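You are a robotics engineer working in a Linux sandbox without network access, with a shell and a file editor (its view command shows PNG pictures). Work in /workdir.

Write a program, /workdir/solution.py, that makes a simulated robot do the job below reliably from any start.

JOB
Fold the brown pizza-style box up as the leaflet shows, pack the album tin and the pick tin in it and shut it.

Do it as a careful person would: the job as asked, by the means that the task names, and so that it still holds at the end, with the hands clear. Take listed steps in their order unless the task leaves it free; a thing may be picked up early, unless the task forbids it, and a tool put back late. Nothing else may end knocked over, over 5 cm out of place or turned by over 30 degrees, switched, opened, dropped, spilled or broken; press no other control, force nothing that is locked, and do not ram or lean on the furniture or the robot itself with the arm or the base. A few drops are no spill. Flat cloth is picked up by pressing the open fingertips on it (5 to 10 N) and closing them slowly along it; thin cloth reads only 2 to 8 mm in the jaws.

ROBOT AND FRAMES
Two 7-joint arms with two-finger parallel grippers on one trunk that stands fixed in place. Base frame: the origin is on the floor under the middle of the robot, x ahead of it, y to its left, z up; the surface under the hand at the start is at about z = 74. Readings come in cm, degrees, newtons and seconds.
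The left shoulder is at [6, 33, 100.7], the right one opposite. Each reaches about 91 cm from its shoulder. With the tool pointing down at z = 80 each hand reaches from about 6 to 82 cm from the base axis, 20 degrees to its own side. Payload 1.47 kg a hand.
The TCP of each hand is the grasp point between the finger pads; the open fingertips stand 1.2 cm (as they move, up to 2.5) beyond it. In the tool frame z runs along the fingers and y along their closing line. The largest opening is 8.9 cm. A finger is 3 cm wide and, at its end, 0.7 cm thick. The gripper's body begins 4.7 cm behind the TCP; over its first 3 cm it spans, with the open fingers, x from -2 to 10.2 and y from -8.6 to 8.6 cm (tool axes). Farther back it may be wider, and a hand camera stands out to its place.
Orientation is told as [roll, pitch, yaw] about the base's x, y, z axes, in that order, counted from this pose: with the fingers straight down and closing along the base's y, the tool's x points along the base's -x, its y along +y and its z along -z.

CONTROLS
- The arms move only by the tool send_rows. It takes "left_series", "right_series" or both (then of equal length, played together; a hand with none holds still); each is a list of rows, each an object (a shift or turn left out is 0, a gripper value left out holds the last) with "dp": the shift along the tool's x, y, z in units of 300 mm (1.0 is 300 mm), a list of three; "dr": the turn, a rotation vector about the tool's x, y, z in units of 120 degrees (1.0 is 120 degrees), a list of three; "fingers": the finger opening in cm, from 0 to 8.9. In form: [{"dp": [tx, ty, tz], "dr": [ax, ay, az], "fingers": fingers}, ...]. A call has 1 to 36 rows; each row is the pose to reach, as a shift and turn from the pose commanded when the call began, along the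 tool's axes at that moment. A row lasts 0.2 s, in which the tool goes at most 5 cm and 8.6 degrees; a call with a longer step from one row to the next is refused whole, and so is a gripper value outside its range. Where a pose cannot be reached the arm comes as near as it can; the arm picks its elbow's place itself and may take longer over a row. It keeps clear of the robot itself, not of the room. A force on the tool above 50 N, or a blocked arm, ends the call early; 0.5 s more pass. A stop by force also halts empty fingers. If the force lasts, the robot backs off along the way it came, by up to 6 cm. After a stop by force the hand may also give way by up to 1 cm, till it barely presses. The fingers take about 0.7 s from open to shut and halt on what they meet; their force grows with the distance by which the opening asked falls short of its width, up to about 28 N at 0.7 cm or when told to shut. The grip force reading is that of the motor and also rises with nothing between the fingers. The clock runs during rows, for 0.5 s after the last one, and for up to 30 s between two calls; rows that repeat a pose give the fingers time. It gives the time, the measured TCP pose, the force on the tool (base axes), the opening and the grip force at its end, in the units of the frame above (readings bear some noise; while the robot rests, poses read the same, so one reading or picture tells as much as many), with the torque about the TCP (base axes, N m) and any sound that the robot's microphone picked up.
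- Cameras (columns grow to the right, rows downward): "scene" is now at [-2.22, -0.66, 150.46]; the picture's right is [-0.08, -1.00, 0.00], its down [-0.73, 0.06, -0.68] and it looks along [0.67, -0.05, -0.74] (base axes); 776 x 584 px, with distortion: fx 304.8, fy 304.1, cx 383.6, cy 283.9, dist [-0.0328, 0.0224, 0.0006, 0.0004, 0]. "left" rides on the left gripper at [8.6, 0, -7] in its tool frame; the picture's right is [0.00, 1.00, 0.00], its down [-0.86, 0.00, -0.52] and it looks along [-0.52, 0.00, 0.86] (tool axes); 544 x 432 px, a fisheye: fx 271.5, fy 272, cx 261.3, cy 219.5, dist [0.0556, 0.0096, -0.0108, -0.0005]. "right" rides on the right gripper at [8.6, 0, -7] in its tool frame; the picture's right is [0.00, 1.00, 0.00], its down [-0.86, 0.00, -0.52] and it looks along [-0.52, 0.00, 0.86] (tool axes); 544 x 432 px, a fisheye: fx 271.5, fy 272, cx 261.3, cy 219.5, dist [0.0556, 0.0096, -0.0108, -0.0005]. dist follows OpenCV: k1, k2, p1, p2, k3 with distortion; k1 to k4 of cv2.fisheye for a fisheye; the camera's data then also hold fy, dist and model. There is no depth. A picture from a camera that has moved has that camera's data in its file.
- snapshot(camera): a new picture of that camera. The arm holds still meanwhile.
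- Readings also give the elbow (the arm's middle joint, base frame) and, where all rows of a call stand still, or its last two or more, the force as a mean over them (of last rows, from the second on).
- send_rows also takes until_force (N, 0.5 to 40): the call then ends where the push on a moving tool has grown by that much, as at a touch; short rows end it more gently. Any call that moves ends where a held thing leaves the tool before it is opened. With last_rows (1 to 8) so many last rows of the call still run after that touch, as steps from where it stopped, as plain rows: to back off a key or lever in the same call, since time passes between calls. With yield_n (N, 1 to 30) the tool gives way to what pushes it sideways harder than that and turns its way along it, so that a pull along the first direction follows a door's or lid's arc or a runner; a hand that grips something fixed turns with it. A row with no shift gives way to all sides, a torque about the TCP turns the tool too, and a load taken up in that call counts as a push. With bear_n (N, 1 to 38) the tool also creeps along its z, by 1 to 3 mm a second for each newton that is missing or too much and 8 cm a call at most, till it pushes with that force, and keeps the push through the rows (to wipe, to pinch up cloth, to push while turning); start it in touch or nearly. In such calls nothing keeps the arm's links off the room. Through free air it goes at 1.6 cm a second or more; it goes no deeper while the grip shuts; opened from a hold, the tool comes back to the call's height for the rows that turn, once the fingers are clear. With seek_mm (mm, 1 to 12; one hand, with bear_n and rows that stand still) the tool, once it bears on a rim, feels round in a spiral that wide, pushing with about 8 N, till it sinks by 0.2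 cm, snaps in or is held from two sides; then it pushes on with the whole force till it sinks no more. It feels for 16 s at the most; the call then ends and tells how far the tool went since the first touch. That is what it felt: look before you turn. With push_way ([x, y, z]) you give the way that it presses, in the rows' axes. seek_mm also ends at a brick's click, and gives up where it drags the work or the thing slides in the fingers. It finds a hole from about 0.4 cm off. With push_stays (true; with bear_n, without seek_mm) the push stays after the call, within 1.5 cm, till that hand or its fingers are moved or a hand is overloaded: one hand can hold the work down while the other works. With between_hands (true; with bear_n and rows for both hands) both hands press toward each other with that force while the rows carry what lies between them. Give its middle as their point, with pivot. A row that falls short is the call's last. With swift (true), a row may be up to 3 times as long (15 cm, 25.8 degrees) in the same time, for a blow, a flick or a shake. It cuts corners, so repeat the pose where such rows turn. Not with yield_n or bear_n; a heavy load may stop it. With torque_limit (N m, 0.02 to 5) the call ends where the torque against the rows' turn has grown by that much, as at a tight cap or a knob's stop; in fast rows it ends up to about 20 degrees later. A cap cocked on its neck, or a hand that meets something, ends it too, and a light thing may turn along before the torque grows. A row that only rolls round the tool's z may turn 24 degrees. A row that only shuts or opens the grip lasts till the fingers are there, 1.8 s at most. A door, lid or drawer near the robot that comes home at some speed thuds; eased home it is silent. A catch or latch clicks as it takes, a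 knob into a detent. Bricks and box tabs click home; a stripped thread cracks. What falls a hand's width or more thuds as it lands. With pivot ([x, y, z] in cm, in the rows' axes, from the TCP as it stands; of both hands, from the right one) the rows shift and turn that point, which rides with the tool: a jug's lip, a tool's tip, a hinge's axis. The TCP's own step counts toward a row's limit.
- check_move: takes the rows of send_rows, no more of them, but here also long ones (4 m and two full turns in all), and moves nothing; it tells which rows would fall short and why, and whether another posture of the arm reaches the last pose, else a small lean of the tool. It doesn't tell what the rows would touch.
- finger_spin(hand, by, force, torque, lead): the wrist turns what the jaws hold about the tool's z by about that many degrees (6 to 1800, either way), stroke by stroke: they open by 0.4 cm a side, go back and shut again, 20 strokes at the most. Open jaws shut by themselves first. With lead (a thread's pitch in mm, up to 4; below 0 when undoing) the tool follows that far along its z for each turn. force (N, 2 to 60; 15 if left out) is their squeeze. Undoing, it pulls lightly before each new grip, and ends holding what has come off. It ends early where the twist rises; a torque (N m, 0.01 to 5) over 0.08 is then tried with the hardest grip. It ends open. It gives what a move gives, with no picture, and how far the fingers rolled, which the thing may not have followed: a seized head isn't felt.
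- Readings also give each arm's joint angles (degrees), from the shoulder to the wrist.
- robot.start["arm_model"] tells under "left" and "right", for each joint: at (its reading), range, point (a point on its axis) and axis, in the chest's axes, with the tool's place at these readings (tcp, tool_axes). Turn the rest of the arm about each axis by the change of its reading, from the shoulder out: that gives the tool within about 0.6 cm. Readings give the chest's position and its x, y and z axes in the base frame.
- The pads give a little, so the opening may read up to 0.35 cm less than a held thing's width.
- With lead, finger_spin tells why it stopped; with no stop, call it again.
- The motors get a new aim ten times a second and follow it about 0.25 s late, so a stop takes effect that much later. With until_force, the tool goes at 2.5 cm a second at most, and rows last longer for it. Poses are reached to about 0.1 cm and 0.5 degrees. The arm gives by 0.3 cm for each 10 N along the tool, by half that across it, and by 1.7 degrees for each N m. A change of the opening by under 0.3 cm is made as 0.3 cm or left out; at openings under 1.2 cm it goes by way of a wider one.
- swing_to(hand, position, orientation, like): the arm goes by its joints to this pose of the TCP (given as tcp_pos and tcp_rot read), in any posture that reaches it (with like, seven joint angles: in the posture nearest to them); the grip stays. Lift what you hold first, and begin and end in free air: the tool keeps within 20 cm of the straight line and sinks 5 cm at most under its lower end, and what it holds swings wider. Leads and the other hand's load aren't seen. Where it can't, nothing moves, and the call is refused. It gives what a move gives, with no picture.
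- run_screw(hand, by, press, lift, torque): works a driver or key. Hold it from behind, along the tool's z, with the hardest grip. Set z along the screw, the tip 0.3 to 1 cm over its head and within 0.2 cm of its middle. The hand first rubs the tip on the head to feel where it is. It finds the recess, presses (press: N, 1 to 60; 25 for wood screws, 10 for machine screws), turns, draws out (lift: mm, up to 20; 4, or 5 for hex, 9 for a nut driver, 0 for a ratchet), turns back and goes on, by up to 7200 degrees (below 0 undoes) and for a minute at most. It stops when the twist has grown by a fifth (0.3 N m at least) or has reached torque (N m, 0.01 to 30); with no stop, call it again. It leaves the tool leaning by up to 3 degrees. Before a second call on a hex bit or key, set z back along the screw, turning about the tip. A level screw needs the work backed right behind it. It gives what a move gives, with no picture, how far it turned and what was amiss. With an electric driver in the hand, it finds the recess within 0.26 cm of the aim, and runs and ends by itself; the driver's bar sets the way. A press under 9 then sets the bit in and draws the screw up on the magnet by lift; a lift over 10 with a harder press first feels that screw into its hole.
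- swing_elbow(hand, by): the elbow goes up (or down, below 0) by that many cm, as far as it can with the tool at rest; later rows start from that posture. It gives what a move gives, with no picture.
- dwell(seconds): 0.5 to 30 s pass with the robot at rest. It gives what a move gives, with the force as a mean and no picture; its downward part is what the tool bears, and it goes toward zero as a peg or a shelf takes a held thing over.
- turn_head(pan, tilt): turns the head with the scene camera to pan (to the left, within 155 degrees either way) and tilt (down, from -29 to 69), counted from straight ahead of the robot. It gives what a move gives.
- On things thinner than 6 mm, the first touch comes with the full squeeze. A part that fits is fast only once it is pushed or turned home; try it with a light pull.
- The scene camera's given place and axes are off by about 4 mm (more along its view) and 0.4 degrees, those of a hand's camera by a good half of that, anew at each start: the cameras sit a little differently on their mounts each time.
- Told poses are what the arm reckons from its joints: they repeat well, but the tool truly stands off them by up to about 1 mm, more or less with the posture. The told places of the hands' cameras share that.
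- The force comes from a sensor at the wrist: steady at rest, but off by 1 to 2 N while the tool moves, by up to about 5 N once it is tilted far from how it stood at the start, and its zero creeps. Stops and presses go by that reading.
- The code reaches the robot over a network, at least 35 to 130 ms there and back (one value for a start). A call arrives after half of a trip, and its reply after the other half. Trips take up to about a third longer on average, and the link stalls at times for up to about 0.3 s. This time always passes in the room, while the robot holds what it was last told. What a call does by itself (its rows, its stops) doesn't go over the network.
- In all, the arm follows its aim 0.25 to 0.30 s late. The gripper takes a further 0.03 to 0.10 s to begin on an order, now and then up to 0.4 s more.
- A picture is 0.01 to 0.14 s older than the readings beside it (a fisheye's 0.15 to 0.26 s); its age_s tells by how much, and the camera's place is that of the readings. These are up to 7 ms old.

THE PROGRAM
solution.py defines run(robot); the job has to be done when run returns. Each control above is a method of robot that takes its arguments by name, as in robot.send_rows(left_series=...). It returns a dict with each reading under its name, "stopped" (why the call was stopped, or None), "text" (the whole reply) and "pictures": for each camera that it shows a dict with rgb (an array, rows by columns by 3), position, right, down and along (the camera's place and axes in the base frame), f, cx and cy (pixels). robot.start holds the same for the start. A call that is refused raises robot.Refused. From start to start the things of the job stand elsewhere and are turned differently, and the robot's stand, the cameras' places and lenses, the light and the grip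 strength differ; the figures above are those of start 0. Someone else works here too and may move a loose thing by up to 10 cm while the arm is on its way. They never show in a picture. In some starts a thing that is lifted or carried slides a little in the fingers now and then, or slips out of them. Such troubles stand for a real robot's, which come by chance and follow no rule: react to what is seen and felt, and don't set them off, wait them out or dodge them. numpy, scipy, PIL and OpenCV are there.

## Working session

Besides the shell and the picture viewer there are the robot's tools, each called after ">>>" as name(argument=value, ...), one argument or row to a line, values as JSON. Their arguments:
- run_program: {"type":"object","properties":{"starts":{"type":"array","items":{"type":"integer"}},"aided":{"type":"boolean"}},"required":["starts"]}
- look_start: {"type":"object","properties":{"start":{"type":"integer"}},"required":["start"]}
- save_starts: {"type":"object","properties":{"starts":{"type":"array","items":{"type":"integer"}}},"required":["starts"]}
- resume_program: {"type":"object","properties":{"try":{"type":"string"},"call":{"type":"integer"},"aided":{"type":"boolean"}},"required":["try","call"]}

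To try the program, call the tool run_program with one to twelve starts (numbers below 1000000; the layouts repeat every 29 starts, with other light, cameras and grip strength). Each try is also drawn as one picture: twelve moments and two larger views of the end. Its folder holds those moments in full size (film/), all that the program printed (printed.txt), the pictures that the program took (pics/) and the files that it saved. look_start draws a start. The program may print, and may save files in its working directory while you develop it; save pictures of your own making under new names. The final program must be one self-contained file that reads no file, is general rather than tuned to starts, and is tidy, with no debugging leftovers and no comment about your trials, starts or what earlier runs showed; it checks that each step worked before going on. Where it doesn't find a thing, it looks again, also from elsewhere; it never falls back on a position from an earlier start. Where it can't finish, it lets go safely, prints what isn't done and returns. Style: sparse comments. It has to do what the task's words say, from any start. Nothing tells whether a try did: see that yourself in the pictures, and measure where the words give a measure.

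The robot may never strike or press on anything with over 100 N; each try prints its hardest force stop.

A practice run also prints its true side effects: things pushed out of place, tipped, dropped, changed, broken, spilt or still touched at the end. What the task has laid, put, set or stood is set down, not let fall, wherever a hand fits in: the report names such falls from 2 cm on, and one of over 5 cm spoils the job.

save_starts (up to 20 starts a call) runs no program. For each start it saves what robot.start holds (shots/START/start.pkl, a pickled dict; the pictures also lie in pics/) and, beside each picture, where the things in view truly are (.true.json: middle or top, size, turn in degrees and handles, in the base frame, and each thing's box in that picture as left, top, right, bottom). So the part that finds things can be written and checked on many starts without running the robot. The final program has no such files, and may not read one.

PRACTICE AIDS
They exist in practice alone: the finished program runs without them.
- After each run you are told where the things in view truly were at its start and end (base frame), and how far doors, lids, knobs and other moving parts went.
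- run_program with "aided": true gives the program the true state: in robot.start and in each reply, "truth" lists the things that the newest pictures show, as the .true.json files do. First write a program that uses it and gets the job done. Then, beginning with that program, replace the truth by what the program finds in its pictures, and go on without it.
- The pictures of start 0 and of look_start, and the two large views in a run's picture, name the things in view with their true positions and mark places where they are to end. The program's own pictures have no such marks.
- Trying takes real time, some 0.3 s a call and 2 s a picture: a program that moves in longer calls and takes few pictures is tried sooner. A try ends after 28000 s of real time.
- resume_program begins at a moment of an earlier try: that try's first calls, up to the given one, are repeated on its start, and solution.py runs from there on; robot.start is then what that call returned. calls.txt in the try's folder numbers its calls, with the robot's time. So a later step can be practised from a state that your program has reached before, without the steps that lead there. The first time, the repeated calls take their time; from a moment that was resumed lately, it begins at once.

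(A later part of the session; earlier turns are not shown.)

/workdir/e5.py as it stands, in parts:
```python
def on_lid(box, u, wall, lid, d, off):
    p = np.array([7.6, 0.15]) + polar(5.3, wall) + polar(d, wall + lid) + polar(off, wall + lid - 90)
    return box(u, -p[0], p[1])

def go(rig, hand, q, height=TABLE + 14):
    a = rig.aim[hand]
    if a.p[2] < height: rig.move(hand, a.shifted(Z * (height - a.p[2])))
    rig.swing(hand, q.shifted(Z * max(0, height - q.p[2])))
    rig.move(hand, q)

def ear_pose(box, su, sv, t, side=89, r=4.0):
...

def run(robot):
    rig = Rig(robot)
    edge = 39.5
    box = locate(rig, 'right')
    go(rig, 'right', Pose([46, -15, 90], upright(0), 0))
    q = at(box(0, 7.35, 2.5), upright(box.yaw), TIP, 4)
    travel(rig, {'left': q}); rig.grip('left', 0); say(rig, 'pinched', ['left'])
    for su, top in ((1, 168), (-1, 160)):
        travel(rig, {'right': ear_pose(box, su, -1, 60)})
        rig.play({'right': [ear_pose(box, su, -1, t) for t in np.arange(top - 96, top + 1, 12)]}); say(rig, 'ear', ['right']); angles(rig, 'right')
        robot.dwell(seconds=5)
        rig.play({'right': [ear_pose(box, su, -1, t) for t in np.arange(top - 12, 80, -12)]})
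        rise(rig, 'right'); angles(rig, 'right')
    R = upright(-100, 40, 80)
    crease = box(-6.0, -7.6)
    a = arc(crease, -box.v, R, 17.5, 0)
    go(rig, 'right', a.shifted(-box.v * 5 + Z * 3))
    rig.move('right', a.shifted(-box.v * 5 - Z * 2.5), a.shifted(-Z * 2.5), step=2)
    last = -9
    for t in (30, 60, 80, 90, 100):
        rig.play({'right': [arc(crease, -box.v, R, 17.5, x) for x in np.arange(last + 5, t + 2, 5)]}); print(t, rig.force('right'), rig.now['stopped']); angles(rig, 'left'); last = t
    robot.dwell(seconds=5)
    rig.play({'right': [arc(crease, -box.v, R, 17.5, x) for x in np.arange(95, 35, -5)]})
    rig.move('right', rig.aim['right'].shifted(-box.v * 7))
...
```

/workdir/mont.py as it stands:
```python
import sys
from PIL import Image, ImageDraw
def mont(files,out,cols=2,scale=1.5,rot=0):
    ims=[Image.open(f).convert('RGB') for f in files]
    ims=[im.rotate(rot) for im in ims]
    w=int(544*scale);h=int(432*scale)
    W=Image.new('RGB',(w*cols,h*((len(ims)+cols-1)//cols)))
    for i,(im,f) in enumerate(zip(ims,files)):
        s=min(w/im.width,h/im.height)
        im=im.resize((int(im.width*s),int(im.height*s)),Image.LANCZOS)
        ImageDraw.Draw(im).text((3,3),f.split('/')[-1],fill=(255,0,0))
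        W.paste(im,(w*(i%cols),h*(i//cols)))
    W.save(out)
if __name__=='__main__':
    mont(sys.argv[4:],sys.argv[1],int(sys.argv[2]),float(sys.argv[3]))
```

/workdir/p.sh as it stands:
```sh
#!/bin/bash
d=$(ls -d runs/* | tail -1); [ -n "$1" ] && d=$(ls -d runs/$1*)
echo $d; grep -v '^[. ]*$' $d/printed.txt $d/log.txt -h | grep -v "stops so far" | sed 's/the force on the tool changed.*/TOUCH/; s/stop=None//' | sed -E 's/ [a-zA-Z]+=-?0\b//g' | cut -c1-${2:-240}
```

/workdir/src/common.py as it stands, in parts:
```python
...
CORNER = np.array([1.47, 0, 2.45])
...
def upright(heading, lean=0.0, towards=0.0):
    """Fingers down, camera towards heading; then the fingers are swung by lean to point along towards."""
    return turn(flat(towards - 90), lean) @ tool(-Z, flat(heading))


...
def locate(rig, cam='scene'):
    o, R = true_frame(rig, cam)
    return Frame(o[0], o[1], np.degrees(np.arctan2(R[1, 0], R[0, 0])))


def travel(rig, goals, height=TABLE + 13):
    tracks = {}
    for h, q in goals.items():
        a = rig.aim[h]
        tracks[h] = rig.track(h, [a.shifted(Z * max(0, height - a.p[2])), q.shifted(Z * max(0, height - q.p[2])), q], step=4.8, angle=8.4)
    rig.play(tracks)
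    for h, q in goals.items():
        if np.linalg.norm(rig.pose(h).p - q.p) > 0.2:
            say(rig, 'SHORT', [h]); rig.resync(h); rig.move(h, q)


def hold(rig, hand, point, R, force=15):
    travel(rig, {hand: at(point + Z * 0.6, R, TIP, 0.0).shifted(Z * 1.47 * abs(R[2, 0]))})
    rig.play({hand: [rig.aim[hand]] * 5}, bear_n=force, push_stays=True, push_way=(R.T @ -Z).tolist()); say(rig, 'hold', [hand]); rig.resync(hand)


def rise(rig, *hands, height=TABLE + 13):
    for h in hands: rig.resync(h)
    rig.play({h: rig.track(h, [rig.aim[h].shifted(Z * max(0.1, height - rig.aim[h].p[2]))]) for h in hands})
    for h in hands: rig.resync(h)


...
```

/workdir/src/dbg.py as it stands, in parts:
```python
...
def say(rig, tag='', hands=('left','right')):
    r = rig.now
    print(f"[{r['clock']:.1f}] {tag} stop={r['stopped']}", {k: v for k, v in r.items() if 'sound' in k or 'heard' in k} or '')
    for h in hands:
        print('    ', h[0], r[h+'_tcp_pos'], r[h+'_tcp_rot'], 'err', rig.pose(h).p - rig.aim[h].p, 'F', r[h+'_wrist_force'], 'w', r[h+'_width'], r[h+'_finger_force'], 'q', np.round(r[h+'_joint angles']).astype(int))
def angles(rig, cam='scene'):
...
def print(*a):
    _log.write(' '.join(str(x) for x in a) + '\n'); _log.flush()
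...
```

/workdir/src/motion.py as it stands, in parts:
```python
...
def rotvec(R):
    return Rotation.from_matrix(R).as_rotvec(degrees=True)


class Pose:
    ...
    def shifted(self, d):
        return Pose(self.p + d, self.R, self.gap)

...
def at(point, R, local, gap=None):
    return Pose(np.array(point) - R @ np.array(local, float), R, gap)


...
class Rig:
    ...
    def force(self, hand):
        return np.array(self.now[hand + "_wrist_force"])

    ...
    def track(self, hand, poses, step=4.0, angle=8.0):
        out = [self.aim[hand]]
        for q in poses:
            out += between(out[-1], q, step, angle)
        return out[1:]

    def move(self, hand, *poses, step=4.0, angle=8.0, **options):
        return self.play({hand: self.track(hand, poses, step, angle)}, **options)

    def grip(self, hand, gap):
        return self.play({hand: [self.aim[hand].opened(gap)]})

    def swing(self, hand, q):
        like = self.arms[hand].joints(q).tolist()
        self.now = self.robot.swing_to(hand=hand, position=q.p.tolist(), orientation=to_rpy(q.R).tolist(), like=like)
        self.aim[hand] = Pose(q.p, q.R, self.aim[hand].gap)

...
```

>>> resume_program(
  try="029_start0",
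  call=292,
  aided=true,
)

```text
start 0: the program crashed; ended at 513 s after 3 calls; force stops 0; side effects: none; picture: runs/031_start0/film.png
truly, at the start (base frame, cm): brown pizza-style box middle [61.2, -7.5, 74.1], turned -179.0 degrees; album tin middle [82.6, 0.3, 74.9], turned -102.0 degrees; brown pizza-style box inside top [61.2, -7.6, 74.3], turned -179.0 degrees; pick tin middle [81.2, -20.4, 74.8], turned 120.0 degrees; brown pizza-style box right lid wing middle [50.7, -28.1, 74.1], turned to 0.0 degrees (shut 90.0, open 0.0); brown pizza-style box right back ear middle [49.5, -17.9, 74.1], turned to 0.0 degrees (shut 90.0, open 0.0); brown pizza-style box right front ear middle [49.2, 2.6, 74.1], turned to -0.0 degrees (shut 90.0, open 0.0); brown pizza-style box lid middle [61.4, -27.6, 74.1], turned to 0.0 degrees (shut 90.0, open 0.0); brown pizza-style box inner wall middle [61.0, 8.8, 74.1], turned to -0.0 degrees (shut 90.0, open 0.0); brown pizza-style box wall top middle [61.0, 5.8, 74.1], turned to -0.0 degrees (shut 90.0, open 0.0); brown pizza-style box lid flap middle [61.5, -36.9, 74.1], turned to 0.0 degrees (shut 90.0, open 0.0); brown pizza-style box front wall middle [61.0, 2.9, 74.1], turned to -0.0 degrees (shut 90.0, open 0.0); brown pizza-style box back wall middle [61.3, -17.8, 74.1], turned to -0.0 degrees (shut 90.0, open 0.0); brown pizza-style box right side middle [49.3, -7.6, 74.1], turned to -0.0 degrees (shut 90.0, open 0.0); brown pizza-style box left lid wing middle [72.1, -27.8, 74.1], turned to 0.0 degrees (shut 90.0, open 0.0); brown pizza-style box left front ear middle [72.8, 2.9, 74.1], turned to -0.0 degrees (shut 90.0, open 0.0)
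truly, at the end (base frame, cm): brown pizza-style box middle [46.2, 10.3, 74.2], turned 176.0 degrees; album tin middle [82.6, 0.3, 74.9], turned -102.0 degrees; brown pizza-style box inside top [46.2, 10.2, 74.3], turned 176.0 degrees; pick tin middle [81.2, -20.4, 74.8], turned 120.0 degrees; brown pizza-style box lid middle [44.8, -9.8, 74.1], turned to 0.0 degrees (shut 90.0, open 0.0); brown pizza-style box lid flap middle [44.4, -16.4, 76.3], turned to 102.0 degrees (shut 90.0, open 0.0); brown pizza-style box right lid wing middle [35.8, -9.5, 76.2], turned to 82.3 degrees (shut 90.0, open 0.0); brown pizza-style box left lid wing middle [53.9, -10.7, 76.1], turned to 78.1 degrees (shut 90.0, open 0.0); brown pizza-style box back wall middle [45.5, 0.0, 74.2], turned to -0.0 degrees (shut 90.0, open 0.0); brown pizza-style box left back ear middle [51.9, 2.2, 76.8], turned to 81.5 degrees (shut 90.0, open 0.0); brown pizza-style box right back ear middle [39.4, 3.3, 76.9], turned to 87.5 degrees (shut 90.0, open 0.0); brown pizza-style box right side middle [37.0, 10.9, 76.8], turned to 88.7 degrees (shut 90.0, open 0.0); brown pizza-style box left side middle [55.3, 9.7, 76.8], turned to 89.1 degrees (shut 90.0, open 0.0); brown pizza-style box wall top middle [46.7, 17.7, 79.5], turned to 80.4 degrees (shut 90.0, open 0.0); brown pizza-style box inner wall middle [46.6, 17.3, 77.0], turned to 98.7 degrees (shut 90.0, open 0.0); brown pizza-style box front wall middle [46.7, 18.0, 76.8], turned to 89.5 degrees (shut 90.0, open 0.0)
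truly, parts that move: brown pizza-style box right lid wing turns from 90 (shut) to 0 (open) degrees: 0 at the start, 0 to 82.3 on the way, 82.3 at the end; brown pizza-style box right back ear turns from 90 (shut) to 0 (open) degrees: 0 at the start, 0 to 87.5 on the way, 87.5 at the end; brown pizza-style box right front ear turns from 90 (shut) to 0 (open) degrees: -0 at the start, -0 to -0 on the way, -0 at the end; brown pizza-style box lid turns from 90 (shut) to 0 (open) degrees: 0 at the start, 0 to 0 on the way, 0 at the end; brown pizza-style box inner wall turns from 90 (shut) to 0 (open) degrees: -0 at the start, -0 to 98.7 on the way, 98.7 at the end; brown pizza-style box wall top turns from 90 (shut) to 0 (open) degrees: -0 at the start, -0 to 80.4 on the way, 80.4 at the end; brown pizza-style box lid flap turns from 90 (shut) to 0 (open) degrees: 0 at the start, 0 to 102 on the way, 102 at the end; brown pizza-style box front wall turns from 90 (shut) to 0 (open) degrees: -0 at the start, -0 to 89.5 on the way, 89.5 at the end
Traceback (most recent call last):
  File "solution.py", line 368, in run
    go(rig, 'right', Pose([46, -15, 90], upright(0), 0))
    ~~^^^^^^^^^^^^^^^^^^^^^^^^^^^^^^^^^^^^^^^^^^^^^^^^^^
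  File "solution.py", line 354, in go
    rig.swing(hand, q.shifted(Z * max(0, height - q.p[2])))
    ~~~~~~~~~^^^^^^^^^^^^^^^^^^^^^^^^^^^^^^^^^^^^^^^^^^^^^^
  File "solution.py", line 141, in swing
    self.now = self.robot.swing_to(hand=hand, position=q.p.tolist(), orientation=to_rpy(q.R).tolist(), like=like)
               ~~~~~~~~~~~~~~~~~~~^^^^^^^^^^^^^^^^^^^^^^^^^^^^^^^^^^^^^^^^^^^^^^^^^^^^^^^^^^^^^^^^^^^^^^^^^^^^^^^
Refused: it found no way there; nothing moved
```

```bash
cd /workdir; ./p.sh
```

```text
runs/031_start0
Traceback (most recent call last):
  File "solution.py", line 368, in run
    go(rig, 'right', Pose([46, -15, 90], upright(0), 0))
    ~~^^^^^^^^^^^^^^^^^^^^^^^^^^^^^^^^^^^^^^^^^^^^^^^^^^
  File "solution.py", line 354, in go
    rig.swing(hand, q.shifted(Z * max(0, height - q.p[2])))
    ~~~~~~~~~^^^^^^^^^^^^^^^^^^^^^^^^^^^^^^^^^^^^^^^^^^^^^^
  File "solution.py", line 141, in swing
    self.now = self.robot.swing_to(hand=hand, position=q.p.tolist(), orientation=to_rpy(q.R).tolist(), like=like)
               ~~~~~~~~~~~~~~~~~~~^^^^^^^^^^^^^^^^^^^^^^^^^^^^^^^^^^^^^^^^^^^^^^^^^^^^^^^^^^^^^^^^^^^^^^^^^^^^^^^
Refused: it found no way there; nothing moved
   TRUTH BOX [46.2, 10.3, 74.2] 176.0 t0 FLAP=102 FW=90 IW=99 WT=80 lbe=82 llw=78 ls=89 rbe=88 rlw=82 rs=89
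```

```bash
cd /workdir; python3 - <<'E'
s=open('src/common.py').read()
s=s.replace("""        tracks[h] = rig.track(h, [a.shifted(Z * max(0, height - a.p[2])), q.shifted(Z * max(0, height - q.p[2])), q], step=4.8, angle=8.4)
""","""        way = [a.shifted(Z * max(0, height - a.p[2])), q.shifted(Z * max(0, height - q.p[2])), q]
        if np.linalg.norm(rotvec(a.R.T @ q.R)) > 120:
            way.insert(1, Pose((way[0].p + way[1].p) / 2, upright(0)))
        tracks[h] = rig.track(h, way, step=4.8, angle=8.4)
""")
open('src/common.py','w').write(s)
s=open('e5.py').read()
s=s.replace("""    a = rig.aim[hand]
    if a.p[2] < height: rig.move(hand, a.shifted(Z * (height - a.p[2])))
    rig.swing(hand, q.shifted(Z * max(0, height - q.p[2])))
    rig.move(hand, q)
""","    travel(rig, {hand: q}, height)\n")
s=s.replace("    go(rig, 'right', Pose([46, -15, 90], upright(0), 0))\n","")
open('e5.py','w').write(s)
E
cat src/motion.py src/dbg.py src/common.py e5.py > solution.py
```

```text
(no output)
```

>>> resume_program(
  try="029_start0",
  call=292,
  aided=true,
)

```text
start 0: the program ran to its end; ended at 582 s after 42 calls; force stops 0; side effects: mailer front is still touched; mailer inner is still touched; mailer lid is still touched; mailer flap is still touched; picture: runs/032_start0/film.png
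truly, at the start (base frame, cm): brown pizza-style box middle [61.2, -7.5, 74.1], turned -179.0 degrees; album tin middle [82.6, 0.3, 74.9], turned -102.0 degrees; brown pizza-style box inside top [61.2, -7.6, 74.3], turned -179.0 degrees; pick tin middle [81.2, -20.4, 74.8], turned 120.0 degrees; brown pizza-style box right lid wing middle [50.7, -28.1, 74.1], turned to 0.0 degrees (shut 90.0, open 0.0); brown pizza-style box right back ear middle [49.5, -17.9, 74.1], turned to 0.0 degrees (shut 90.0, open 0.0); brown pizza-style box right front ear middle [49.2, 2.6, 74.1], turned to -0.0 degrees (shut 90.0, open 0.0); brown pizza-style box lid middle [61.4, -27.6, 74.1], turned to 0.0 degrees (shut 90.0, open 0.0); brown pizza-style box inner wall middle [61.0, 8.8, 74.1], turned to -0.0 degrees (shut 90.0, open 0.0); brown pizza-style box wall top middle [61.0, 5.8, 74.1], turned to -0.0 degrees (shut 90.0, open 0.0); brown pizza-style box lid flap middle [61.5, -36.9, 74.1], turned to 0.0 degrees (shut 90.0, open 0.0); brown pizza-style box front wall middle [61.0, 2.9, 74.1], turned to -0.0 degrees (shut 90.0, open 0.0); brown pizza-style box back wall middle [61.3, -17.8, 74.1], turned to -0.0 degrees (shut 90.0, open 0.0); brown pizza-style box right side middle [49.3, -7.6, 74.1], turned to -0.0 degrees (shut 90.0, open 0.0); brown pizza-style box left lid wing middle [72.1, -27.8, 74.1], turned to 0.0 degrees (shut 90.0, open 0.0); brown pizza-style box left front ear middle [72.8, 2.9, 74.1], turned to -0.0 degrees (shut 90.0, open 0.0)
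truly, at the end (base frame, cm): brown pizza-style box middle [53.5, 0.1, 74.2], turned 180.0 degrees; album tin middle [82.6, 0.3, 74.9], turned -102.0 degrees; brown pizza-style box inside top [53.5, -0.1, 74.3], turned 180.0 degrees; pick tin middle [81.2, -20.4, 74.8], turned 120.0 degrees; brown pizza-style box wall top middle [53.6, 7.4, 79.5], turned to 81.0 degrees (shut 90.0, open 0.0); brown pizza-style box inner wall middle [53.6, 7.1, 77.0], turned to 99.4 degrees (shut 90.0, open 0.0); brown pizza-style box front wall middle [53.6, 7.8, 76.8], turned to 89.6 degrees (shut 90.0, open 0.0); brown pizza-style box lid flap middle [53.6, 1.3, 89.2], turned to 117.3 degrees (shut 90.0, open 0.0); brown pizza-style box lid middle [53.6, -3.8, 85.3], turned to 39.6 degrees (shut 90.0, open 0.0); brown pizza-style box left front ear middle [59.8, 7.4, 76.9], turned to 89.6 degrees (shut 90.0, open 0.0); brown pizza-style box right lid wing middle [44.6, -2.0, 84.5], turned to 82.2 degrees (shut 90.0, open 0.0); brown pizza-style box left lid wing middle [62.7, -2.0, 84.5], turned to 78.1 degrees (shut 90.0, open 0.0); brown pizza-style box left side middle [62.7, 0.1, 76.8], turned to 89.0 degrees (shut 90.0, open 0.0); brown pizza-style box right side middle [44.4, 0.1, 76.9], turned to 89.0 degrees (shut 90.0, open 0.0); brown pizza-style box back wall middle [53.5, -7.8, 76.9], turned to 85.6 degrees (shut 90.0, open 0.0); brown pizza-style box right back ear middle [47.3, -7.1, 76.9], turned to 93.4 degrees (shut 90.0, open 0.0)
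truly, parts that move: brown pizza-style box right lid wing turns from 90 (shut) to 0 (open) degrees: 0 at the start, 0 to 82.3 on the way, 82.2 at the end; brown pizza-style box right back ear turns from 90 (shut) to 0 (open) degrees: 0 at the start, 0 to 157.3 on the way, 93.4 at the end; brown pizza-style box right front ear turns from 90 (shut) to 0 (open) degrees: -0 at the start, -0 to 90 on the way, 90 at the end; brown pizza-style box lid turns from 90 (shut) to 0 (open) degrees: 0 at the start, -0.1 to 39.6 on the way, 39.6 at the end; brown pizza-style box inner wall turns from 90 (shut) to 0 (open) degrees: -0 at the start, -0 to 99.7 on the way, 99.4 at the end; brown pizza-style box wall top turns from 90 (shut) to 0 (open) degrees: -0 at the start, -0 to 81 on the way, 81 at the end; brown pizza-style box lid flap turns from 90 (shut) to 0 (open) degrees: 0 at the start, 0 to 117.3 on the way, 117.3 at the end; brown pizza-style box front wall turns from 90 (shut) to 0 (open) degrees: -0 at the start, -0 to 90.4 on the way, 89.6 at the end
```

```bash
cd /workdir; ./p.sh
```

```text
runs/032_start0
   TRUTH BOX [46.2, 10.3, 74.2] 176.0 t0 FLAP=102 FW=90 IW=99 WT=80 lbe=82 llw=78 ls=89 rbe=88 rlw=82 rs=89
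[515.4] pinched  
     l [46.74, 17.64, 78.87] [0.0, 0.2, 176.0] err [ 0.03  0.01 -0.08] F [-0.4, 0.3, -0.4] w 0.95 27.8 q [ 22  12  -1 136   0  32  17]
[521.7] ear  
     r [52.49, 6.09, 77.62] [0.3, -0.1, 175.9] err [-0.02  0.01 -0.13] F [1.0, -1.0, 0.2] w 0.0 22.4 q [ 15  45  32  92 -28  52  61]
   TRUTH BOX [46.2, 10.3, 74.2] 176.0 t0 FLAP=102 FW=90 IW=100 WT=81 lbe=167 llw=78 ls=89 rbe=88 rfe=90 rlw=82 rs=89
   TRUTH BOX [46.1, 10.3, 74.2] 176.0 t0 FLAP=102 FW=90 IW=100 WT=81 lbe=99 llw=78 ls=89 rbe=87 rfe=90 rlw=82 rs=89
[534.8] ear  
     r [39.96, 6.56, 77.73] [0.0, 0.2, 176.0] err [ 0.07  0.03 -0.02] F [1.8, -1.6, 0.6] w 0.0 22.6 q [ 16  31  35 116 -27  41  72]
   TRUTH BOX [46.1, 10.3, 74.2] 176.0 t0 FW=90 IW=100 WT=81 lbe=99 lfe=90 llw=78 ls=89 rbe=157 rfe=90 rlw=82 rs=89
   TRUTH BOX [46.1, 10.3, 74.2] 176.0 t0 FW=90 IW=100 WT=81 lbe=98 lfe=90 llw=78 ls=89 rbe=94 rfe=90 rlw=82 rs=89
30 [ 2.  -1.8 -0.6] None
   TRUTH BOX [46.1, 10.3, 74.4] 176.0 t1 BW=23 FLAP=102 FW=90 IW=99 LID=12 WT=81 lbe=98 lfe=90 llw=78 ls=89 rbe=94 rlw=82 rs=89
60 [ 1.6 -2.  -0.5] None
   TRUTH BOX [46.1, 10.3, 74.4] 176.0 t1 BW=50 FLAP=102 FW=90 IW=99 LID=12 WT=81 lbe=98 lfe=90 llw=78 ls=89 rbe=94 rlw=82 rs=89
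80 [ 1.8 -2.   0.1] None
   TRUTH BOX [46.1, 10.3, 74.3] 176.0 t1 BW=72 FLAP=102 FW=90 IW=99 LID=11 WT=81 lbe=98 lfe=90 llw=78 ls=89 rbe=94 rlw=82 rs=89
90 [ 1.7 -2.1  0.6] None
   TRUTH BOX [46.1, 10.3, 74.3] 176.0 t1 BW=82 FLAP=102 FW=90 IW=99 LID=10 WT=81 lbe=98 lfe=90 llw=78 ls=89 rbe=94 rlw=82 rs=89
100 [ 1.8 -2.2  0.3] None
   TRUTH BOX [46.1, 10.3, 74.3] 176.0 t1 BW=91 FLAP=102 FW=90 IW=99 LID=13 WT=81 lbe=98 lfe=90 llw=78 ls=89 rbe=94 rlw=82 rs=89
   TRUTH BOX [46.1, 10.3, 74.2] 176.0 t0 BW=42 FLAP=102 FW=90 IW=99 WT=81 lbe=98 lfe=90 llw=78 ls=89 rbe=94 rlw=82 rs=89
   TRUTH BOX [53.6, 0.0, 74.2] 180.0 t0 BW=42 FLAP=102 FW=90 IW=99 WT=81 lbe=98 lfe=90 llw=78 ls=89 rbe=93 rlw=82 rs=89
[576.5] SHORT  
     r [53.89, -25.69, 86.17] [0.6, 55.2, -89.7] err [ 0.29 -0.78  0.38] F [1.0, -10.9, 7.7] w 0.0 22.0 q [ -24   22   12  118   54   68 -137]
[577.3] behind  
     l [53.81, 8.17, 78.86] [-0.6, 0.1, -179.8] err [ 0.21  0.81 -0.09] F [-1.2, 11.4, 1.0] w 0.95 28.2 q [ 28  27   0 112  -1  41  28]
     r [53.88, -25.42, 86.03] [0.9, 54.9, -89.8] err [ 0.28 -0.51  0.24] F [2.9, -16.2, 11.3] w 0.0 22.1 q [ -24   22   12  119   55   67 -137]
   TRUTH BOX [53.5, 0.0, 74.2] 180.0 t0 BW=70 FLAP=103 FW=90 IW=99 LID=32 WT=81 lbe=98 lfe=90 llw=78 ls=89 rbe=93 rlw=82 rs=89
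[581.6] half  
     l [53.65, 7.42, 78.9] [0.5, 0.0, -180.0] err [ 0.05  0.06 -0.05] F [-0.3, 2.1, -2.1] w 0.95 28.2 q [ 27  27   1 112   0  41  28]
     r [53.3, -3.33, 90.63] [-0.4, 54.7, -90.0] err [-0.3   0.75 -0.35] F [1.3, -3.4, 1.6] w 0.0 22.2 q [  -7   18   25  119   67   50 -122]
   TRUTH BOX [53.5, 0.1, 74.2] 180.0 t0 BW=86 FLAP=117 FW=90 IW=99 LID=40 WT=81 lbe=98 lfe=90 llw=78 ls=89 rbe=93 rlw=82 rs=89
```

```bash
cd /workdir; tail -1 runs/032_start0/calls.txt; python3 - <<'E'
s=open('e5.py').read()
s=s[:s.index('def run')]+'''
def run(robot):
    rig = Rig(robot)
    box = locate(rig, 'left')
    rig.grip('left', 3.5)
    a = rig.aim['left']
    rig.move('left', a.shifted(Z * 3.6 + box.v * 1), a.shifted(Z * 4 + box.v * 15)); angles(rig, 'left')
    travel(rig, {'left': Pose(box(-8, 18, 14), upright(0, 25, -90))})
    for l in (50, 60, 70, 75, 80, 85, 88, 90, 91):
        R = upright(90, np.interp(l, [30, 90], [55, 20]), 90)
        rig.move('right', at(on_lid(box, 0, 89, l, 12, 0.15), R, CORNER * [1 if l < 55 else -1, 1, 1], 0), step=1); print(l, rig.force('right')); angles(rig, 'left')
    robot.dwell(seconds=8); say(rig, 'shut'); angles(rig, 'left')
    for k in range(4):
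        rig.move('right', rig.aim['right'].shifted(Z * 1.5), step=0.5); angles(rig, 'left')
    rig.move('right', rig.aim['right'].shifted(Z * 10 - box.v * 10)); robot.dwell(seconds=5); angles(rig, 'left')
'''
open('e5.py','w').write(s)
E
cat src/motion.py src/dbg.py src/common.py e5.py > solution.py
```

```text
334 581.7 s snapshot
```

>>> resume_program(
  try="032_start0",
  call=334,
  aided=true,
)

```text
start 0: the program ran to its end; ended at 617 s after 37 calls; force stops 0; side effects: none; picture: runs/033_start0/film.png
truly, at the start (base frame, cm): brown pizza-style box middle [61.2, -7.5, 74.1], turned -179.0 degrees; album tin middle [82.6, 0.3, 74.9], turned -102.0 degrees; brown pizza-style box inside top [61.2, -7.6, 74.3], turned -179.0 degrees; pick tin middle [81.2, -20.4, 74.8], turned 120.0 degrees; brown pizza-style box right lid wing middle [50.7, -28.1, 74.1], turned to 0.0 degrees (shut 90.0, open 0.0); brown pizza-style box right back ear middle [49.5, -17.9, 74.1], turned to 0.0 degrees (shut 90.0, open 0.0); brown pizza-style box right front ear middle [49.2, 2.6, 74.1], turned to -0.0 degrees (shut 90.0, open 0.0); brown pizza-style box lid middle [61.4, -27.6, 74.1], turned to 0.0 degrees (shut 90.0, open 0.0); brown pizza-style box inner wall middle [61.0, 8.8, 74.1], turned to -0.0 degrees (shut 90.0, open 0.0); brown pizza-style box wall top middle [61.0, 5.8, 74.1], turned to -0.0 degrees (shut 90.0, open 0.0); brown pizza-style box lid flap middle [61.5, -36.9, 74.1], turned to 0.0 degrees (shut 90.0, open 0.0); brown pizza-style box front wall middle [61.0, 2.9, 74.1], turned to -0.0 degrees (shut 90.0, open 0.0); brown pizza-style box back wall middle [61.3, -17.8, 74.1], turned to -0.0 degrees (shut 90.0, open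 0.0); brown pizza-style box right side middle [49.3, -7.6, 74.1], turned to -0.0 degrees (shut 90.0, open 0.0); brown pizza-style box left lid wing middle [72.1, -27.8, 74.1], turned to 0.0 degrees (shut 90.0, open 0.0); brown pizza-style box left front ear middle [72.8, 2.9, 74.1], turned to -0.0 degrees (shut 90.0, open 0.0)
truly, at the end (base frame, cm): brown pizza-style box middle [53.8, 19.9, 74.1], turned 180.0 degrees; album tin middle [82.6, 0.3, 74.9], turned -102.0 degrees; brown pizza-style box inside top [53.8, 19.8, 74.3], turned 180.0 degrees; pick tin middle [81.2, -20.4, 74.8], turned 120.0 degrees; brown pizza-style box right lid wing middle [44.8, 7.5, 85.5], turned to 82.2 degrees (shut 90.0, open 0.0); brown pizza-style box right side middle [44.6, 19.9, 76.8], turned to 89.0 degrees (shut 90.0, open 0.0); brown pizza-style box lid flap middle [53.8, 5.2, 91.4], turned to 102.4 degrees (shut 90.0, open 0.0); brown pizza-style box right back ear middle [47.5, 12.8, 76.9], turned to 92.9 degrees (shut 90.0, open 0.0); brown pizza-style box right front ear middle [47.6, 27.3, 76.9], turned to 89.6 degrees (shut 90.0, open 0.0); brown pizza-style box wall top middle [53.8, 27.3, 79.5], turned to 81.1 degrees (shut 90.0, open 0.0); brown pizza-style box lid middle [53.8, 5.7, 84.5], turned to 23.8 degrees (shut 90.0, open 0.0); brown pizza-style box inner wall middle [53.8, 26.9, 76.9], turned to 98.0 degrees (shut 90.0, open 0.0); brown pizza-style box back wall middle [53.8, 10.3, 76.0], turned to 44.0 degrees (shut 90.0, open 0.0); brown pizza-style box front wall middle [53.8, 27.6, 76.8], turned to 89.5 degrees (shut 90.0, open 0.0); brown pizza-style box left back ear middle [60.1, 13.0, 76.9], turned to 97.9 degrees (shut 90.0, open 0.0); brown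 pizza-style box left lid wing middle [62.9, 7.4, 85.5], turned to 78.0 degrees (shut 90.0, open 0.0)
truly, parts that move: brown pizza-style box right lid wing turns from 90 (shut) to 0 (open) degrees: 0 at the start, 0 to 82.3 on the way, 82.2 at the end; brown pizza-style box right back ear turns from 90 (shut) to 0 (open) degrees: 0 at the start, 0 to 157.3 on the way, 92.9 at the end; brown pizza-style box right front ear turns from 90 (shut) to 0 (open) degrees: -0 at the start, -0 to 90 on the way, 89.6 at the end; brown pizza-style box lid turns from 90 (shut) to 0 (open) degrees: 0 at the start, -0.1 to 39.9 on the way, 23.8 at the end; brown pizza-style box inner wall turns from 90 (shut) to 0 (open) degrees: -0 at the start, -0 to 99.7 on the way, 98 at the end; brown pizza-style box wall top turns from 90 (shut) to 0 (open) degrees: -0 at the start, -0 to 81.1 on the way, 81.1 at the end; brown pizza-style box lid flap turns from 90 (shut) to 0 (open) degrees: 0 at the start, 0 to 119.1 on the way, 102.4 at the end; brown pizza-style box front wall turns from 90 (shut) to 0 (open) degrees: -0 at the start, -0 to 90.4 on the way, 89.5 at the end
```

```bash
cd /workdir; ./p.sh
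```

```text
runs/033_start0
   TRUTH BOX [53.5, 0.1, 74.2] 180.0 t0 BW=86 FLAP=118 FW=90 IW=99 LID=40 WT=81 lfe=90 llw=78 ls=89 rbe=93 rlw=82 rs=89
   TRUTH BOX [53.8, 1.6, 74.1] -180.0 t0 BW=82 FLAP=84 FW=90 IW=98 LID=39 WT=81 lbe=98 llw=78 ls=89 rbe=93 rlw=82 rs=89
[585.9] SHORT  
     l [45.44, 17.93, 88.11] [24.4, -0.1, 179.9] err [-0.06 -0.17  0.11] F [-0.6, 0.2, -0.9] w 3.43 0.2 q [ 13  -4  -1 139  35  45 -14]
50 [ 1.5 -1.6  1. ]
   TRUTH BOX [53.8, 4.8, 74.1] 180.0 t0 BW=83 FLAP=84 FW=90 IW=98 LID=40 WT=81 lbe=98 llw=78 ls=89 rbe=93 rlw=82 rs=89
60 [ 1.4 -1.7  0.4]
   TRUTH BOX [53.8, 15.4, 74.1] 180.0 t0 BW=61 FLAP=84 FW=90 IW=98 LID=30 WT=81 lbe=98 llw=78 ls=89 rbe=93 rlw=82 rs=89
70 [ 1.7 -1.2  0.5]
   TRUTH BOX [53.8, 17.4, 74.1] 180.0 t0 BW=58 FLAP=84 FW=90 IW=98 LID=28 WT=81 lbe=98 llw=78 ls=89 rbe=93 rlw=82 rs=89
75 [ 1.6 -1.5  0.8]
   TRUTH BOX [53.8, 18.2, 74.1] 180.0 t0 BW=55 FLAP=84 FW=90 IW=98 LID=28 WT=81 lbe=98 llw=78 ls=89 rbe=93 rlw=82 rs=89
80 [ 1.5 -1.4  0.7]
   TRUTH BOX [53.8, 18.8, 74.1] 180.0 t0 BW=53 FLAP=84 FW=90 IW=98 LID=27 WT=81 lbe=98 llw=78 ls=89 rbe=93 rlw=82 rs=89
85 [ 1.6 -1.2  0.3]
   TRUTH BOX [53.8, 19.1, 74.2] 180.0 t0 BW=52 FLAP=87 FW=90 IW=98 LID=26 WT=81 lbe=98 llw=78 ls=89 rbe=93 rlw=82 rs=89
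88 [ 1.9 -1.3  0.8]
   TRUTH BOX [53.8, 19.3, 74.1] 180.0 t0 BW=51 FLAP=96 FW=90 IW=98 LID=27 WT=81 lbe=98 llw=78 ls=89 rbe=93 rlw=82 rs=89
90 [ 1.6 -1.3  0.7]
   TRUTH BOX [53.8, 19.3, 74.2] 180.0 t0 BW=51 FLAP=102 FW=90 IW=98 LID=27 WT=81 lbe=98 llw=78 ls=89 rbe=93 rlw=82 rs=89
91 [ 1.5 -1.1  1.1]
   TRUTH BOX [53.8, 19.3, 74.1] 180.0 t0 BW=51 FLAP=104 FW=90 IW=98 LID=27 WT=81 lbe=98 llw=78 ls=89 rbe=93 rlw=82 rs=89
[596.9] shut  
     l [45.53, 18.15, 88.0] [25.2, -0.1, -179.9] err [0.03 0.05 0.  ] F [-0.7, 0.1, -1.1] w 3.43 0.1 q [ 12  -4  -2 140  36  45 -15]
     r [53.57, 4.94, 82.34] [-0.2, 20.2, -90.2] err [ 0.07 -0.01 -0.06] F [1.5, -1.1, 1.1] w 0.0 22.2 q [ 25  30  11 106  20  35 -71]
   TRUTH BOX [53.8, 19.3, 74.1] 180.0 t0 BW=50 FLAP=104 FW=90 IW=98 LID=27 WT=81 lbe=98 llw=78 ls=89 rbe=93 rlw=82 rs=89
   TRUTH BOX [53.8, 19.4, 74.2] 180.0 t0 BW=51 FLAP=103 FW=90 IW=98 LID=27 WT=81 lbe=98 llw=78 ls=89 rbe=93 rlw=82 rs=89
   TRUTH BOX [53.8, 19.6, 74.2] 180.0 t0 BW=52 FLAP=103 FW=90 IW=98 LID=27 WT=81 lbe=98 llw=78 ls=89 rbe=93 rlw=82 rs=89
   TRUTH BOX [53.8, 19.6, 74.2] 180.0 t0 BW=53 FLAP=102 FW=90 IW=98 LID=27 WT=81 lbe=98 llw=78 ls=89 rbe=93 rlw=82 rs=89
   TRUTH BOX [53.8, 19.9, 74.1] 180.0 t0 BW=52 FLAP=102 FW=90 IW=98 LID=27 WT=81 lbe=98 llw=78 ls=89 rbe=93 rlw=82 rs=89
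   TRUTH BOX [53.8, 19.9, 74.1] 180.0 t0 BW=44 FLAP=102 FW=90 IW=98 LID=24 WT=81 lbe=98 llw=78 ls=89 rbe=93 rlw=82 rs=89
```

```bash
cd /workdir; tail -12 runs/032_start0/calls.txt; python3 - <<'E'
s=open('e5.py').read()
s=s[:s.index('def run')]+'''
def run(robot):
    rig = Rig(robot)
    box = locate(rig, 'left')
    rig.grip('left', 3.5)
    rise(rig, 'left')
    hold(rig, 'left', box(0, 7.15, 4.9), upright(0, 35, -90), 10)
    R = upright(90, 55, 90)
    q = at(on_lid(box, 0, 30, 0, 12, 1), R, CORNER, 0)
    travel(rig, {'right': q.shifted(-box.v * 6)}); say(rig, 'behind')
    rig.move('right', q, *[at(on_lid(box, 0, w, 0, 12, 0.15), R, CORNER, 0) for w in (40, 50, 60, 70, 80, 90)], step=2); angles(rig, 'left')
    for ls in ((10, 20, 30), (40, 50), (60,), (70,), (75,), (80,), (85,), (88,), (90,)):
        path = []
        for l in ls:
            lean = np.interp(l, [30, 90], [55, 25])
            path.append(at(on_lid(box, 0, 89, l, 11.5 if l > 60 else 12, 0.15), upright(90, lean, 90), CORNER * [np.sign(90 - l - lean), 1, 1], 0))
        rig.move('right', *path, step=1); print(l, rig.force('right'), rig.force('left')); angles(rig, 'left')
    robot.dwell(seconds=8); say(rig, 'shut'); angles(rig, 'left')
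    for k in range(4):
        rig.move('right', rig.aim['right'].shifted(Z * 1.5), step=0.5); angles(rig, 'left')
    rig.move('right', rig.aim['right'].shifted(Z * 10 - box.v * 10)); robot.dwell(seconds=5); angles(rig, 'left')
'''
open('e5.py','w').write(s)
E
cat src/motion.py src/dbg.py src/common.py e5.py > solution.py
```

```text
323 565.3 s send_rows
324 566.3 s send_rows
325 566.3 s snapshot
326 567.9 s send_rows
327 570.3 s send_rows
328 570.3 s snapshot
329 576.5 s send_rows
330 577.3 s send_rows
331 579.8 s send_rows
332 579.9 s snapshot
333 581.6 s send_rows
334 581.7 s snapshot
```

>>> resume_program(
  try="032_start0",
  call=328,
  aided=true,
)

```text
start 0: the program ran to its end; ended at 624 s after 40 calls; force stops 6, the hardest at 59 N; side effects: none; picture: runs/034_start0/film.png
truly, at the start (base frame, cm): brown pizza-style box middle [61.2, -7.5, 74.1], turned -179.0 degrees; album tin middle [82.6, 0.3, 74.9], turned -102.0 degrees; brown pizza-style box inside top [61.2, -7.6, 74.3], turned -179.0 degrees; pick tin middle [81.2, -20.4, 74.8], turned 120.0 degrees; brown pizza-style box right lid wing middle [50.7, -28.1, 74.1], turned to 0.0 degrees (shut 90.0, open 0.0); brown pizza-style box right back ear middle [49.5, -17.9, 74.1], turned to 0.0 degrees (shut 90.0, open 0.0); brown pizza-style box right front ear middle [49.2, 2.6, 74.1], turned to -0.0 degrees (shut 90.0, open 0.0); brown pizza-style box lid middle [61.4, -27.6, 74.1], turned to 0.0 degrees (shut 90.0, open 0.0); brown pizza-style box inner wall middle [61.0, 8.8, 74.1], turned to -0.0 degrees (shut 90.0, open 0.0); brown pizza-style box wall top middle [61.0, 5.8, 74.1], turned to -0.0 degrees (shut 90.0, open 0.0); brown pizza-style box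 lid flap middle [61.5, -36.9, 74.1], turned to 0.0 degrees (shut 90.0, open 0.0); brown pizza-style box front wall middle [61.0, 2.9, 74.1], turned to -0.0 degrees (shut 90.0, open 0.0); brown pizza-style box back wall middle [61.3, -17.8, 74.1], turned to -0.0 degrees (shut 90.0, open 0.0); brown pizza-style box right side middle [49.3, -7.6, 74.1], turned to -0.0 degrees (shut 90.0, open 0.0); brown pizza-style box left lid wing middle [72.1, -27.8, 74.1], turned to 0.0 degrees (shut 90.0, open 0.0); brown pizza-style box left front ear middle [72.8, 2.9, 74.1], turned to -0.0 degrees (shut 90.0, open 0.0)
truly, at the end (base frame, cm): brown pizza-style box middle [55.0, 18.9, 74.1], turned -178.0 degrees; album tin middle [82.6, 0.3, 74.9], turned -102.0 degrees; brown pizza-style box inside top [55.0, 18.8, 74.3], turned -178.0 degrees; pick tin middle [81.2, -20.4, 74.8], turned 120.0 degrees; brown pizza-style box back wall middle [55.3, 9.4, 76.1], turned to 46.1 degrees (shut 90.0, open 0.0); brown pizza-style box lid middle [55.5, 4.7, 84.5], turned to 19.9 degrees (shut 90.0, open 0.0); brown pizza-style box right back ear middle [49.0, 11.6, 76.9], turned to 93.2 degrees (shut 90.0, open 0.0); brown pizza-style box left back ear middle [61.5, 12.3, 76.9], turned to 98.2 degrees (shut 90.0, open 0.0); brown pizza-style box right lid wing middle [46.5, 6.1, 85.6], turned to 82.5 degrees (shut 90.0, open 0.0); brown pizza-style box left lid wing middle [64.7, 6.7, 85.6], turned to 73.9 degrees (shut 90.0, open 0.0); brown pizza-style box lid flap middle [55.5, 3.9, 91.4], turned to 103.5 degrees (shut 90.0, open 0.0); brown pizza-style box right side middle [45.8, 18.6, 76.8], turned to 88.8 degrees (shut 90.0, open 0.0); brown pizza-style box left side middle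 [64.2, 19.3, 76.8], turned to 88.7 degrees (shut 90.0, open 0.0); brown pizza-style box wall top middle [54.7, 26.3, 79.5], turned to 81.5 degrees (shut 90.0, open 0.0); brown pizza-style box inner wall middle [54.7, 25.9, 76.9], turned to 97.6 degrees (shut 90.0, open 0.0); brown pizza-style box front wall middle [54.7, 26.6, 76.8], turned to 89.5 degrees (shut 90.0, open 0.0)
truly, parts that move: brown pizza-style box right lid wing turns from 90 (shut) to 0 (open) degrees: 0 at the start, 0 to 82.9 on the way, 82.5 at the end; brown pizza-style box right back ear turns from 90 (shut) to 0 (open) degrees: 0 at the start, 0 to 157.3 on the way, 93.2 at the end; brown pizza-style box right front ear turns from 90 (shut) to 0 (open) degrees: -0 at the start, -0 to 90 on the way, 89.6 at the end; brown pizza-style box lid turns from 90 (shut) to 0 (open) degrees: 0 at the start, 0 to 40 on the way, 19.9 at the end; brown pizza-style box inner wall turns from 90 (shut) to 0 (open) degrees: -0 at the start, -0 to 99.7 on the way, 97.6 at the end; brown pizza-style box wall top turns from 90 (shut) to 0 (open) degrees: -0 at the start, -0 to 81.5 on the way, 81.5 at the end; brown pizza-style box lid flap turns from 90 (shut) to 0 (open) degrees: 0 at the start, 0 to 168.5 on the way, 103.5 at the end; brown pizza-style box front wall turns from 90 (shut) to 0 (open) degrees: -0 at the start, -0 to 90.6 on the way, 89.5 at the end
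```

```bash
cd /workdir; ./p.sh
```

```text
runs/034_start0
   TRUTH BOX [53.6, 0.0, 74.2] 180.0 t0 BW=42 FLAP=102 FW=90 IW=99 WT=81 lbe=98 lfe=90 ls=89 rbe=93 rlw=82 rs=89
[574.7] SHORT  
     l [53.64, 8.46, 81.86] [35.0, -0.1, 179.9] err [ 0.04 -0.1   0.35] F [-2.3, 0.1, 6.6] w 0.0 20.1 q [  6  22  12 121  51  38 -24]
[577.0] hold  
     l [53.62, 8.49, 81.83] [35.2, 0.5, -179.7] err [ 0.02 -0.07  0.32] F [-2.1, -0.5, 9.7] w 0.0 20.3 q [  6  22  12 121  52  38 -24]
[583.4] behind  
     l [53.63, 8.5, 81.82] [35.2, 0.5, -179.7] err [ 0.01  0.01 -0.01] F [-1.9, -0.5, 9.8] w 0.0 19.7 q [  6  22  12 121  52  37 -24]
     r [53.6, -31.91, 82.07] [0.2, 55.2, -89.6] err [ 0.    0.02 -0.07] F [1.4, -1.1, 0.2] w 0.0 22.6 q [ -30   30   11  114   49   70 -141]
   TRUTH BOX [53.6, 0.0, 74.3] 180.0 t1 BW=86 FLAP=102 FW=90 IW=98 LID=5 WT=81 lfe=90 llw=78 ls=89 rbe=93 rlw=82 rs=89
30 [ 1.5 -2.5  1.2] [-2.3  1.6 10.1]
   TRUTH BOX [53.7, 0.0, 74.4] 180.0 t2 BW=91 FLAP=102 FW=90 IW=98 LID=27 WT=81 lfe=90 llw=78 ls=89 rbe=93 rlw=82 rs=89
50 [ -2.9 -10.9  13.8] [-3.9  9.7 11.4]
   TRUTH BOX [53.9, 0.1, 75.4] -180.0 t9 BW=91 FLAP=102 FW=90 IW=98 LID=40 WT=81 lfe=90 llw=78 ls=89 rbe=99 rlw=83 rs=89
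60 [-11.2 -23.   40.4] [ 1.5 10.9  9. ]
   TRUTH BOX [54.4, 0.5, 75.6] -178.0 t11 BW=91 FLAP=102 FW=91 IW=98 LID=40 WT=81 lfe=90 llw=77 ls=89 rbe=110 rlw=83 rs=89
70 [ 1.2 -3.8  4.5] [-2.8  2.7  3.1]
   TRUTH BOX [54.5, 0.5, 75.7] -178.0 t11 BW=91 FLAP=102 FW=90 IW=98 LID=39 WT=81 lfe=90 llw=77 ls=89 rbe=111 rlw=82 rs=89
75 [ 0.2 -3.2  4.7] [-2.2  2.   2.3]
   TRUTH BOX [55.0, 0.9, 75.8] -177.0 t13 BW=91 FLAP=103 FW=90 IW=98 LID=39 WT=81 lfe=90 llw=77 ls=89 rbe=112 rlw=83 rs=89
80 [ 1.1 -1.2  1.5] [-0.5  1.1 -1.2]
   TRUTH BOX [55.0, 2.9, 75.2] -178.0 t8 BW=91 FLAP=114 FW=90 IW=98 LID=39 WT=82 lfe=90 llw=76 ls=89 rbe=106 rlw=82 rs=89
85 [ 0.7 -3.2  4. ] [-0.2  2.2 -2.5]
   TRUTH BOX [55.1, 8.2, 74.1] -177.0 t0 BW=91 FLAP=167 FW=90 IW=98 LID=38 WT=82 lfe=90 llw=75 ls=88 rbe=98 rlw=82 rs=89
88 [ 2.  -3.8  2.7] [-0.8  2.6 -1. ]
   TRUTH BOX [55.2, 8.6, 74.1] -176.0 t0 BW=91 FLAP=168 FW=90 IW=98 LID=38 WT=82 lfe=90 llw=74 ls=88 rbe=99 rlw=82 rs=89
90 [ 0.7 -3.   3.9] [-0.1  1.7 -1.5]
   TRUTH BOX [55.3, 9.2, 74.1] -176.0 t0 BW=91 FLAP=168 FW=90 IW=98 LID=38 WT=82 lfe=90 llw=74 ls=88 rbe=97 rlw=82 rs=89
[602.9] shut stop=stopped in row 5 (right hand): the force on the tool passed its limit at 55 N (the readings are from after the stop); the commanded pose is now the measured one 
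     l [54.63, 10.96, 81.41] [35.2, 0.5, -177.7] err [ 1.01  2.47 -0.42] F [-0.1, 1.7, -1.5] w 0.0 20.0 q [  4  22  11 121  52  38 -26]
     r [55.5, 3.33, 86.57] [3.2, 27.4, -89.4] err [0. 0. 0.] F [0.7, -3.0, 3.9] w 0.0 22.3 q [ 14  26  20 108  26  33 -79]
   TRUTH BOX [55.3, 9.2, 74.1] -176.0 t0 BW=91 FLAP=168 FW=90 IW=98 LID=38 WT=82 lfe=90 llw=74 ls=89 rbe=94 rlw=82 rs=89
   TRUTH BOX [55.0, 18.0, 74.1] -178.0 t0 BW=58 FLAP=106 FW=90 IW=98 LID=22 WT=82 lbe=98 llw=74 ls=89 rbe=93 rlw=82 rs=89
   TRUTH BOX [55.0, 18.4, 74.1] -178.0 t0 BW=57 FLAP=104 FW=90 IW=98 LID=22 WT=82 lbe=98 llw=74 ls=89 rbe=93 rlw=82 rs=89
   TRUTH BOX [55.0, 18.7, 74.1] -178.0 t0 BW=57 FLAP=104 FW=90 IW=98 LID=22 WT=82 lbe=98 llw=74 ls=89 rbe=93 rlw=82 rs=89
   TRUTH BOX [55.0, 18.9, 74.1] -178.0 t0 BW=57 FLAP=104 FW=90 IW=98 LID=22 WT=82 lbe=98 llw=74 ls=89 rbe=93 rlw=82 rs=89
   TRUTH BOX [55.0, 18.9, 74.1] -178.0 t0 BW=46 FLAP=104 FW=90 IW=98 LID=20 WT=82 lbe=98 llw=74 ls=89 rbe=93 rlw=82 rs=89
```

```bash
cd /workdir; ls runs/034_start0/pics | head -30; ls runs/034_start0/film; f=$(ls runs/034_start0/pics/*left.png | sed -n '3,4p'); python3 mont.py v.png 2 1.5 $f
```

```text
385_left.json
385_left.png
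386_left.json
386_left.png
394_left.json
394_left.png
396_left.json
396_left.png
398_left.json
398_left.png
400_left.json
400_left.png
402_left.json
402_left.png
404_left.json
404_left.png
406_left.json
406_left.png
408_left.json
408_left.png
411_left.json
411_left.png
413_left.json
413_left.png
415_left.json
415_left.png
417_left.json
417_left.png
419_left.json
419_left.png
00_512s.png
01_512s.png
02_540s.png
03_540s.png
04_540s.png
05_570s.png
06_570s.png
07_601s.png
08_601s.png
09_601s.png
10_624s.png
11_624s.png
```

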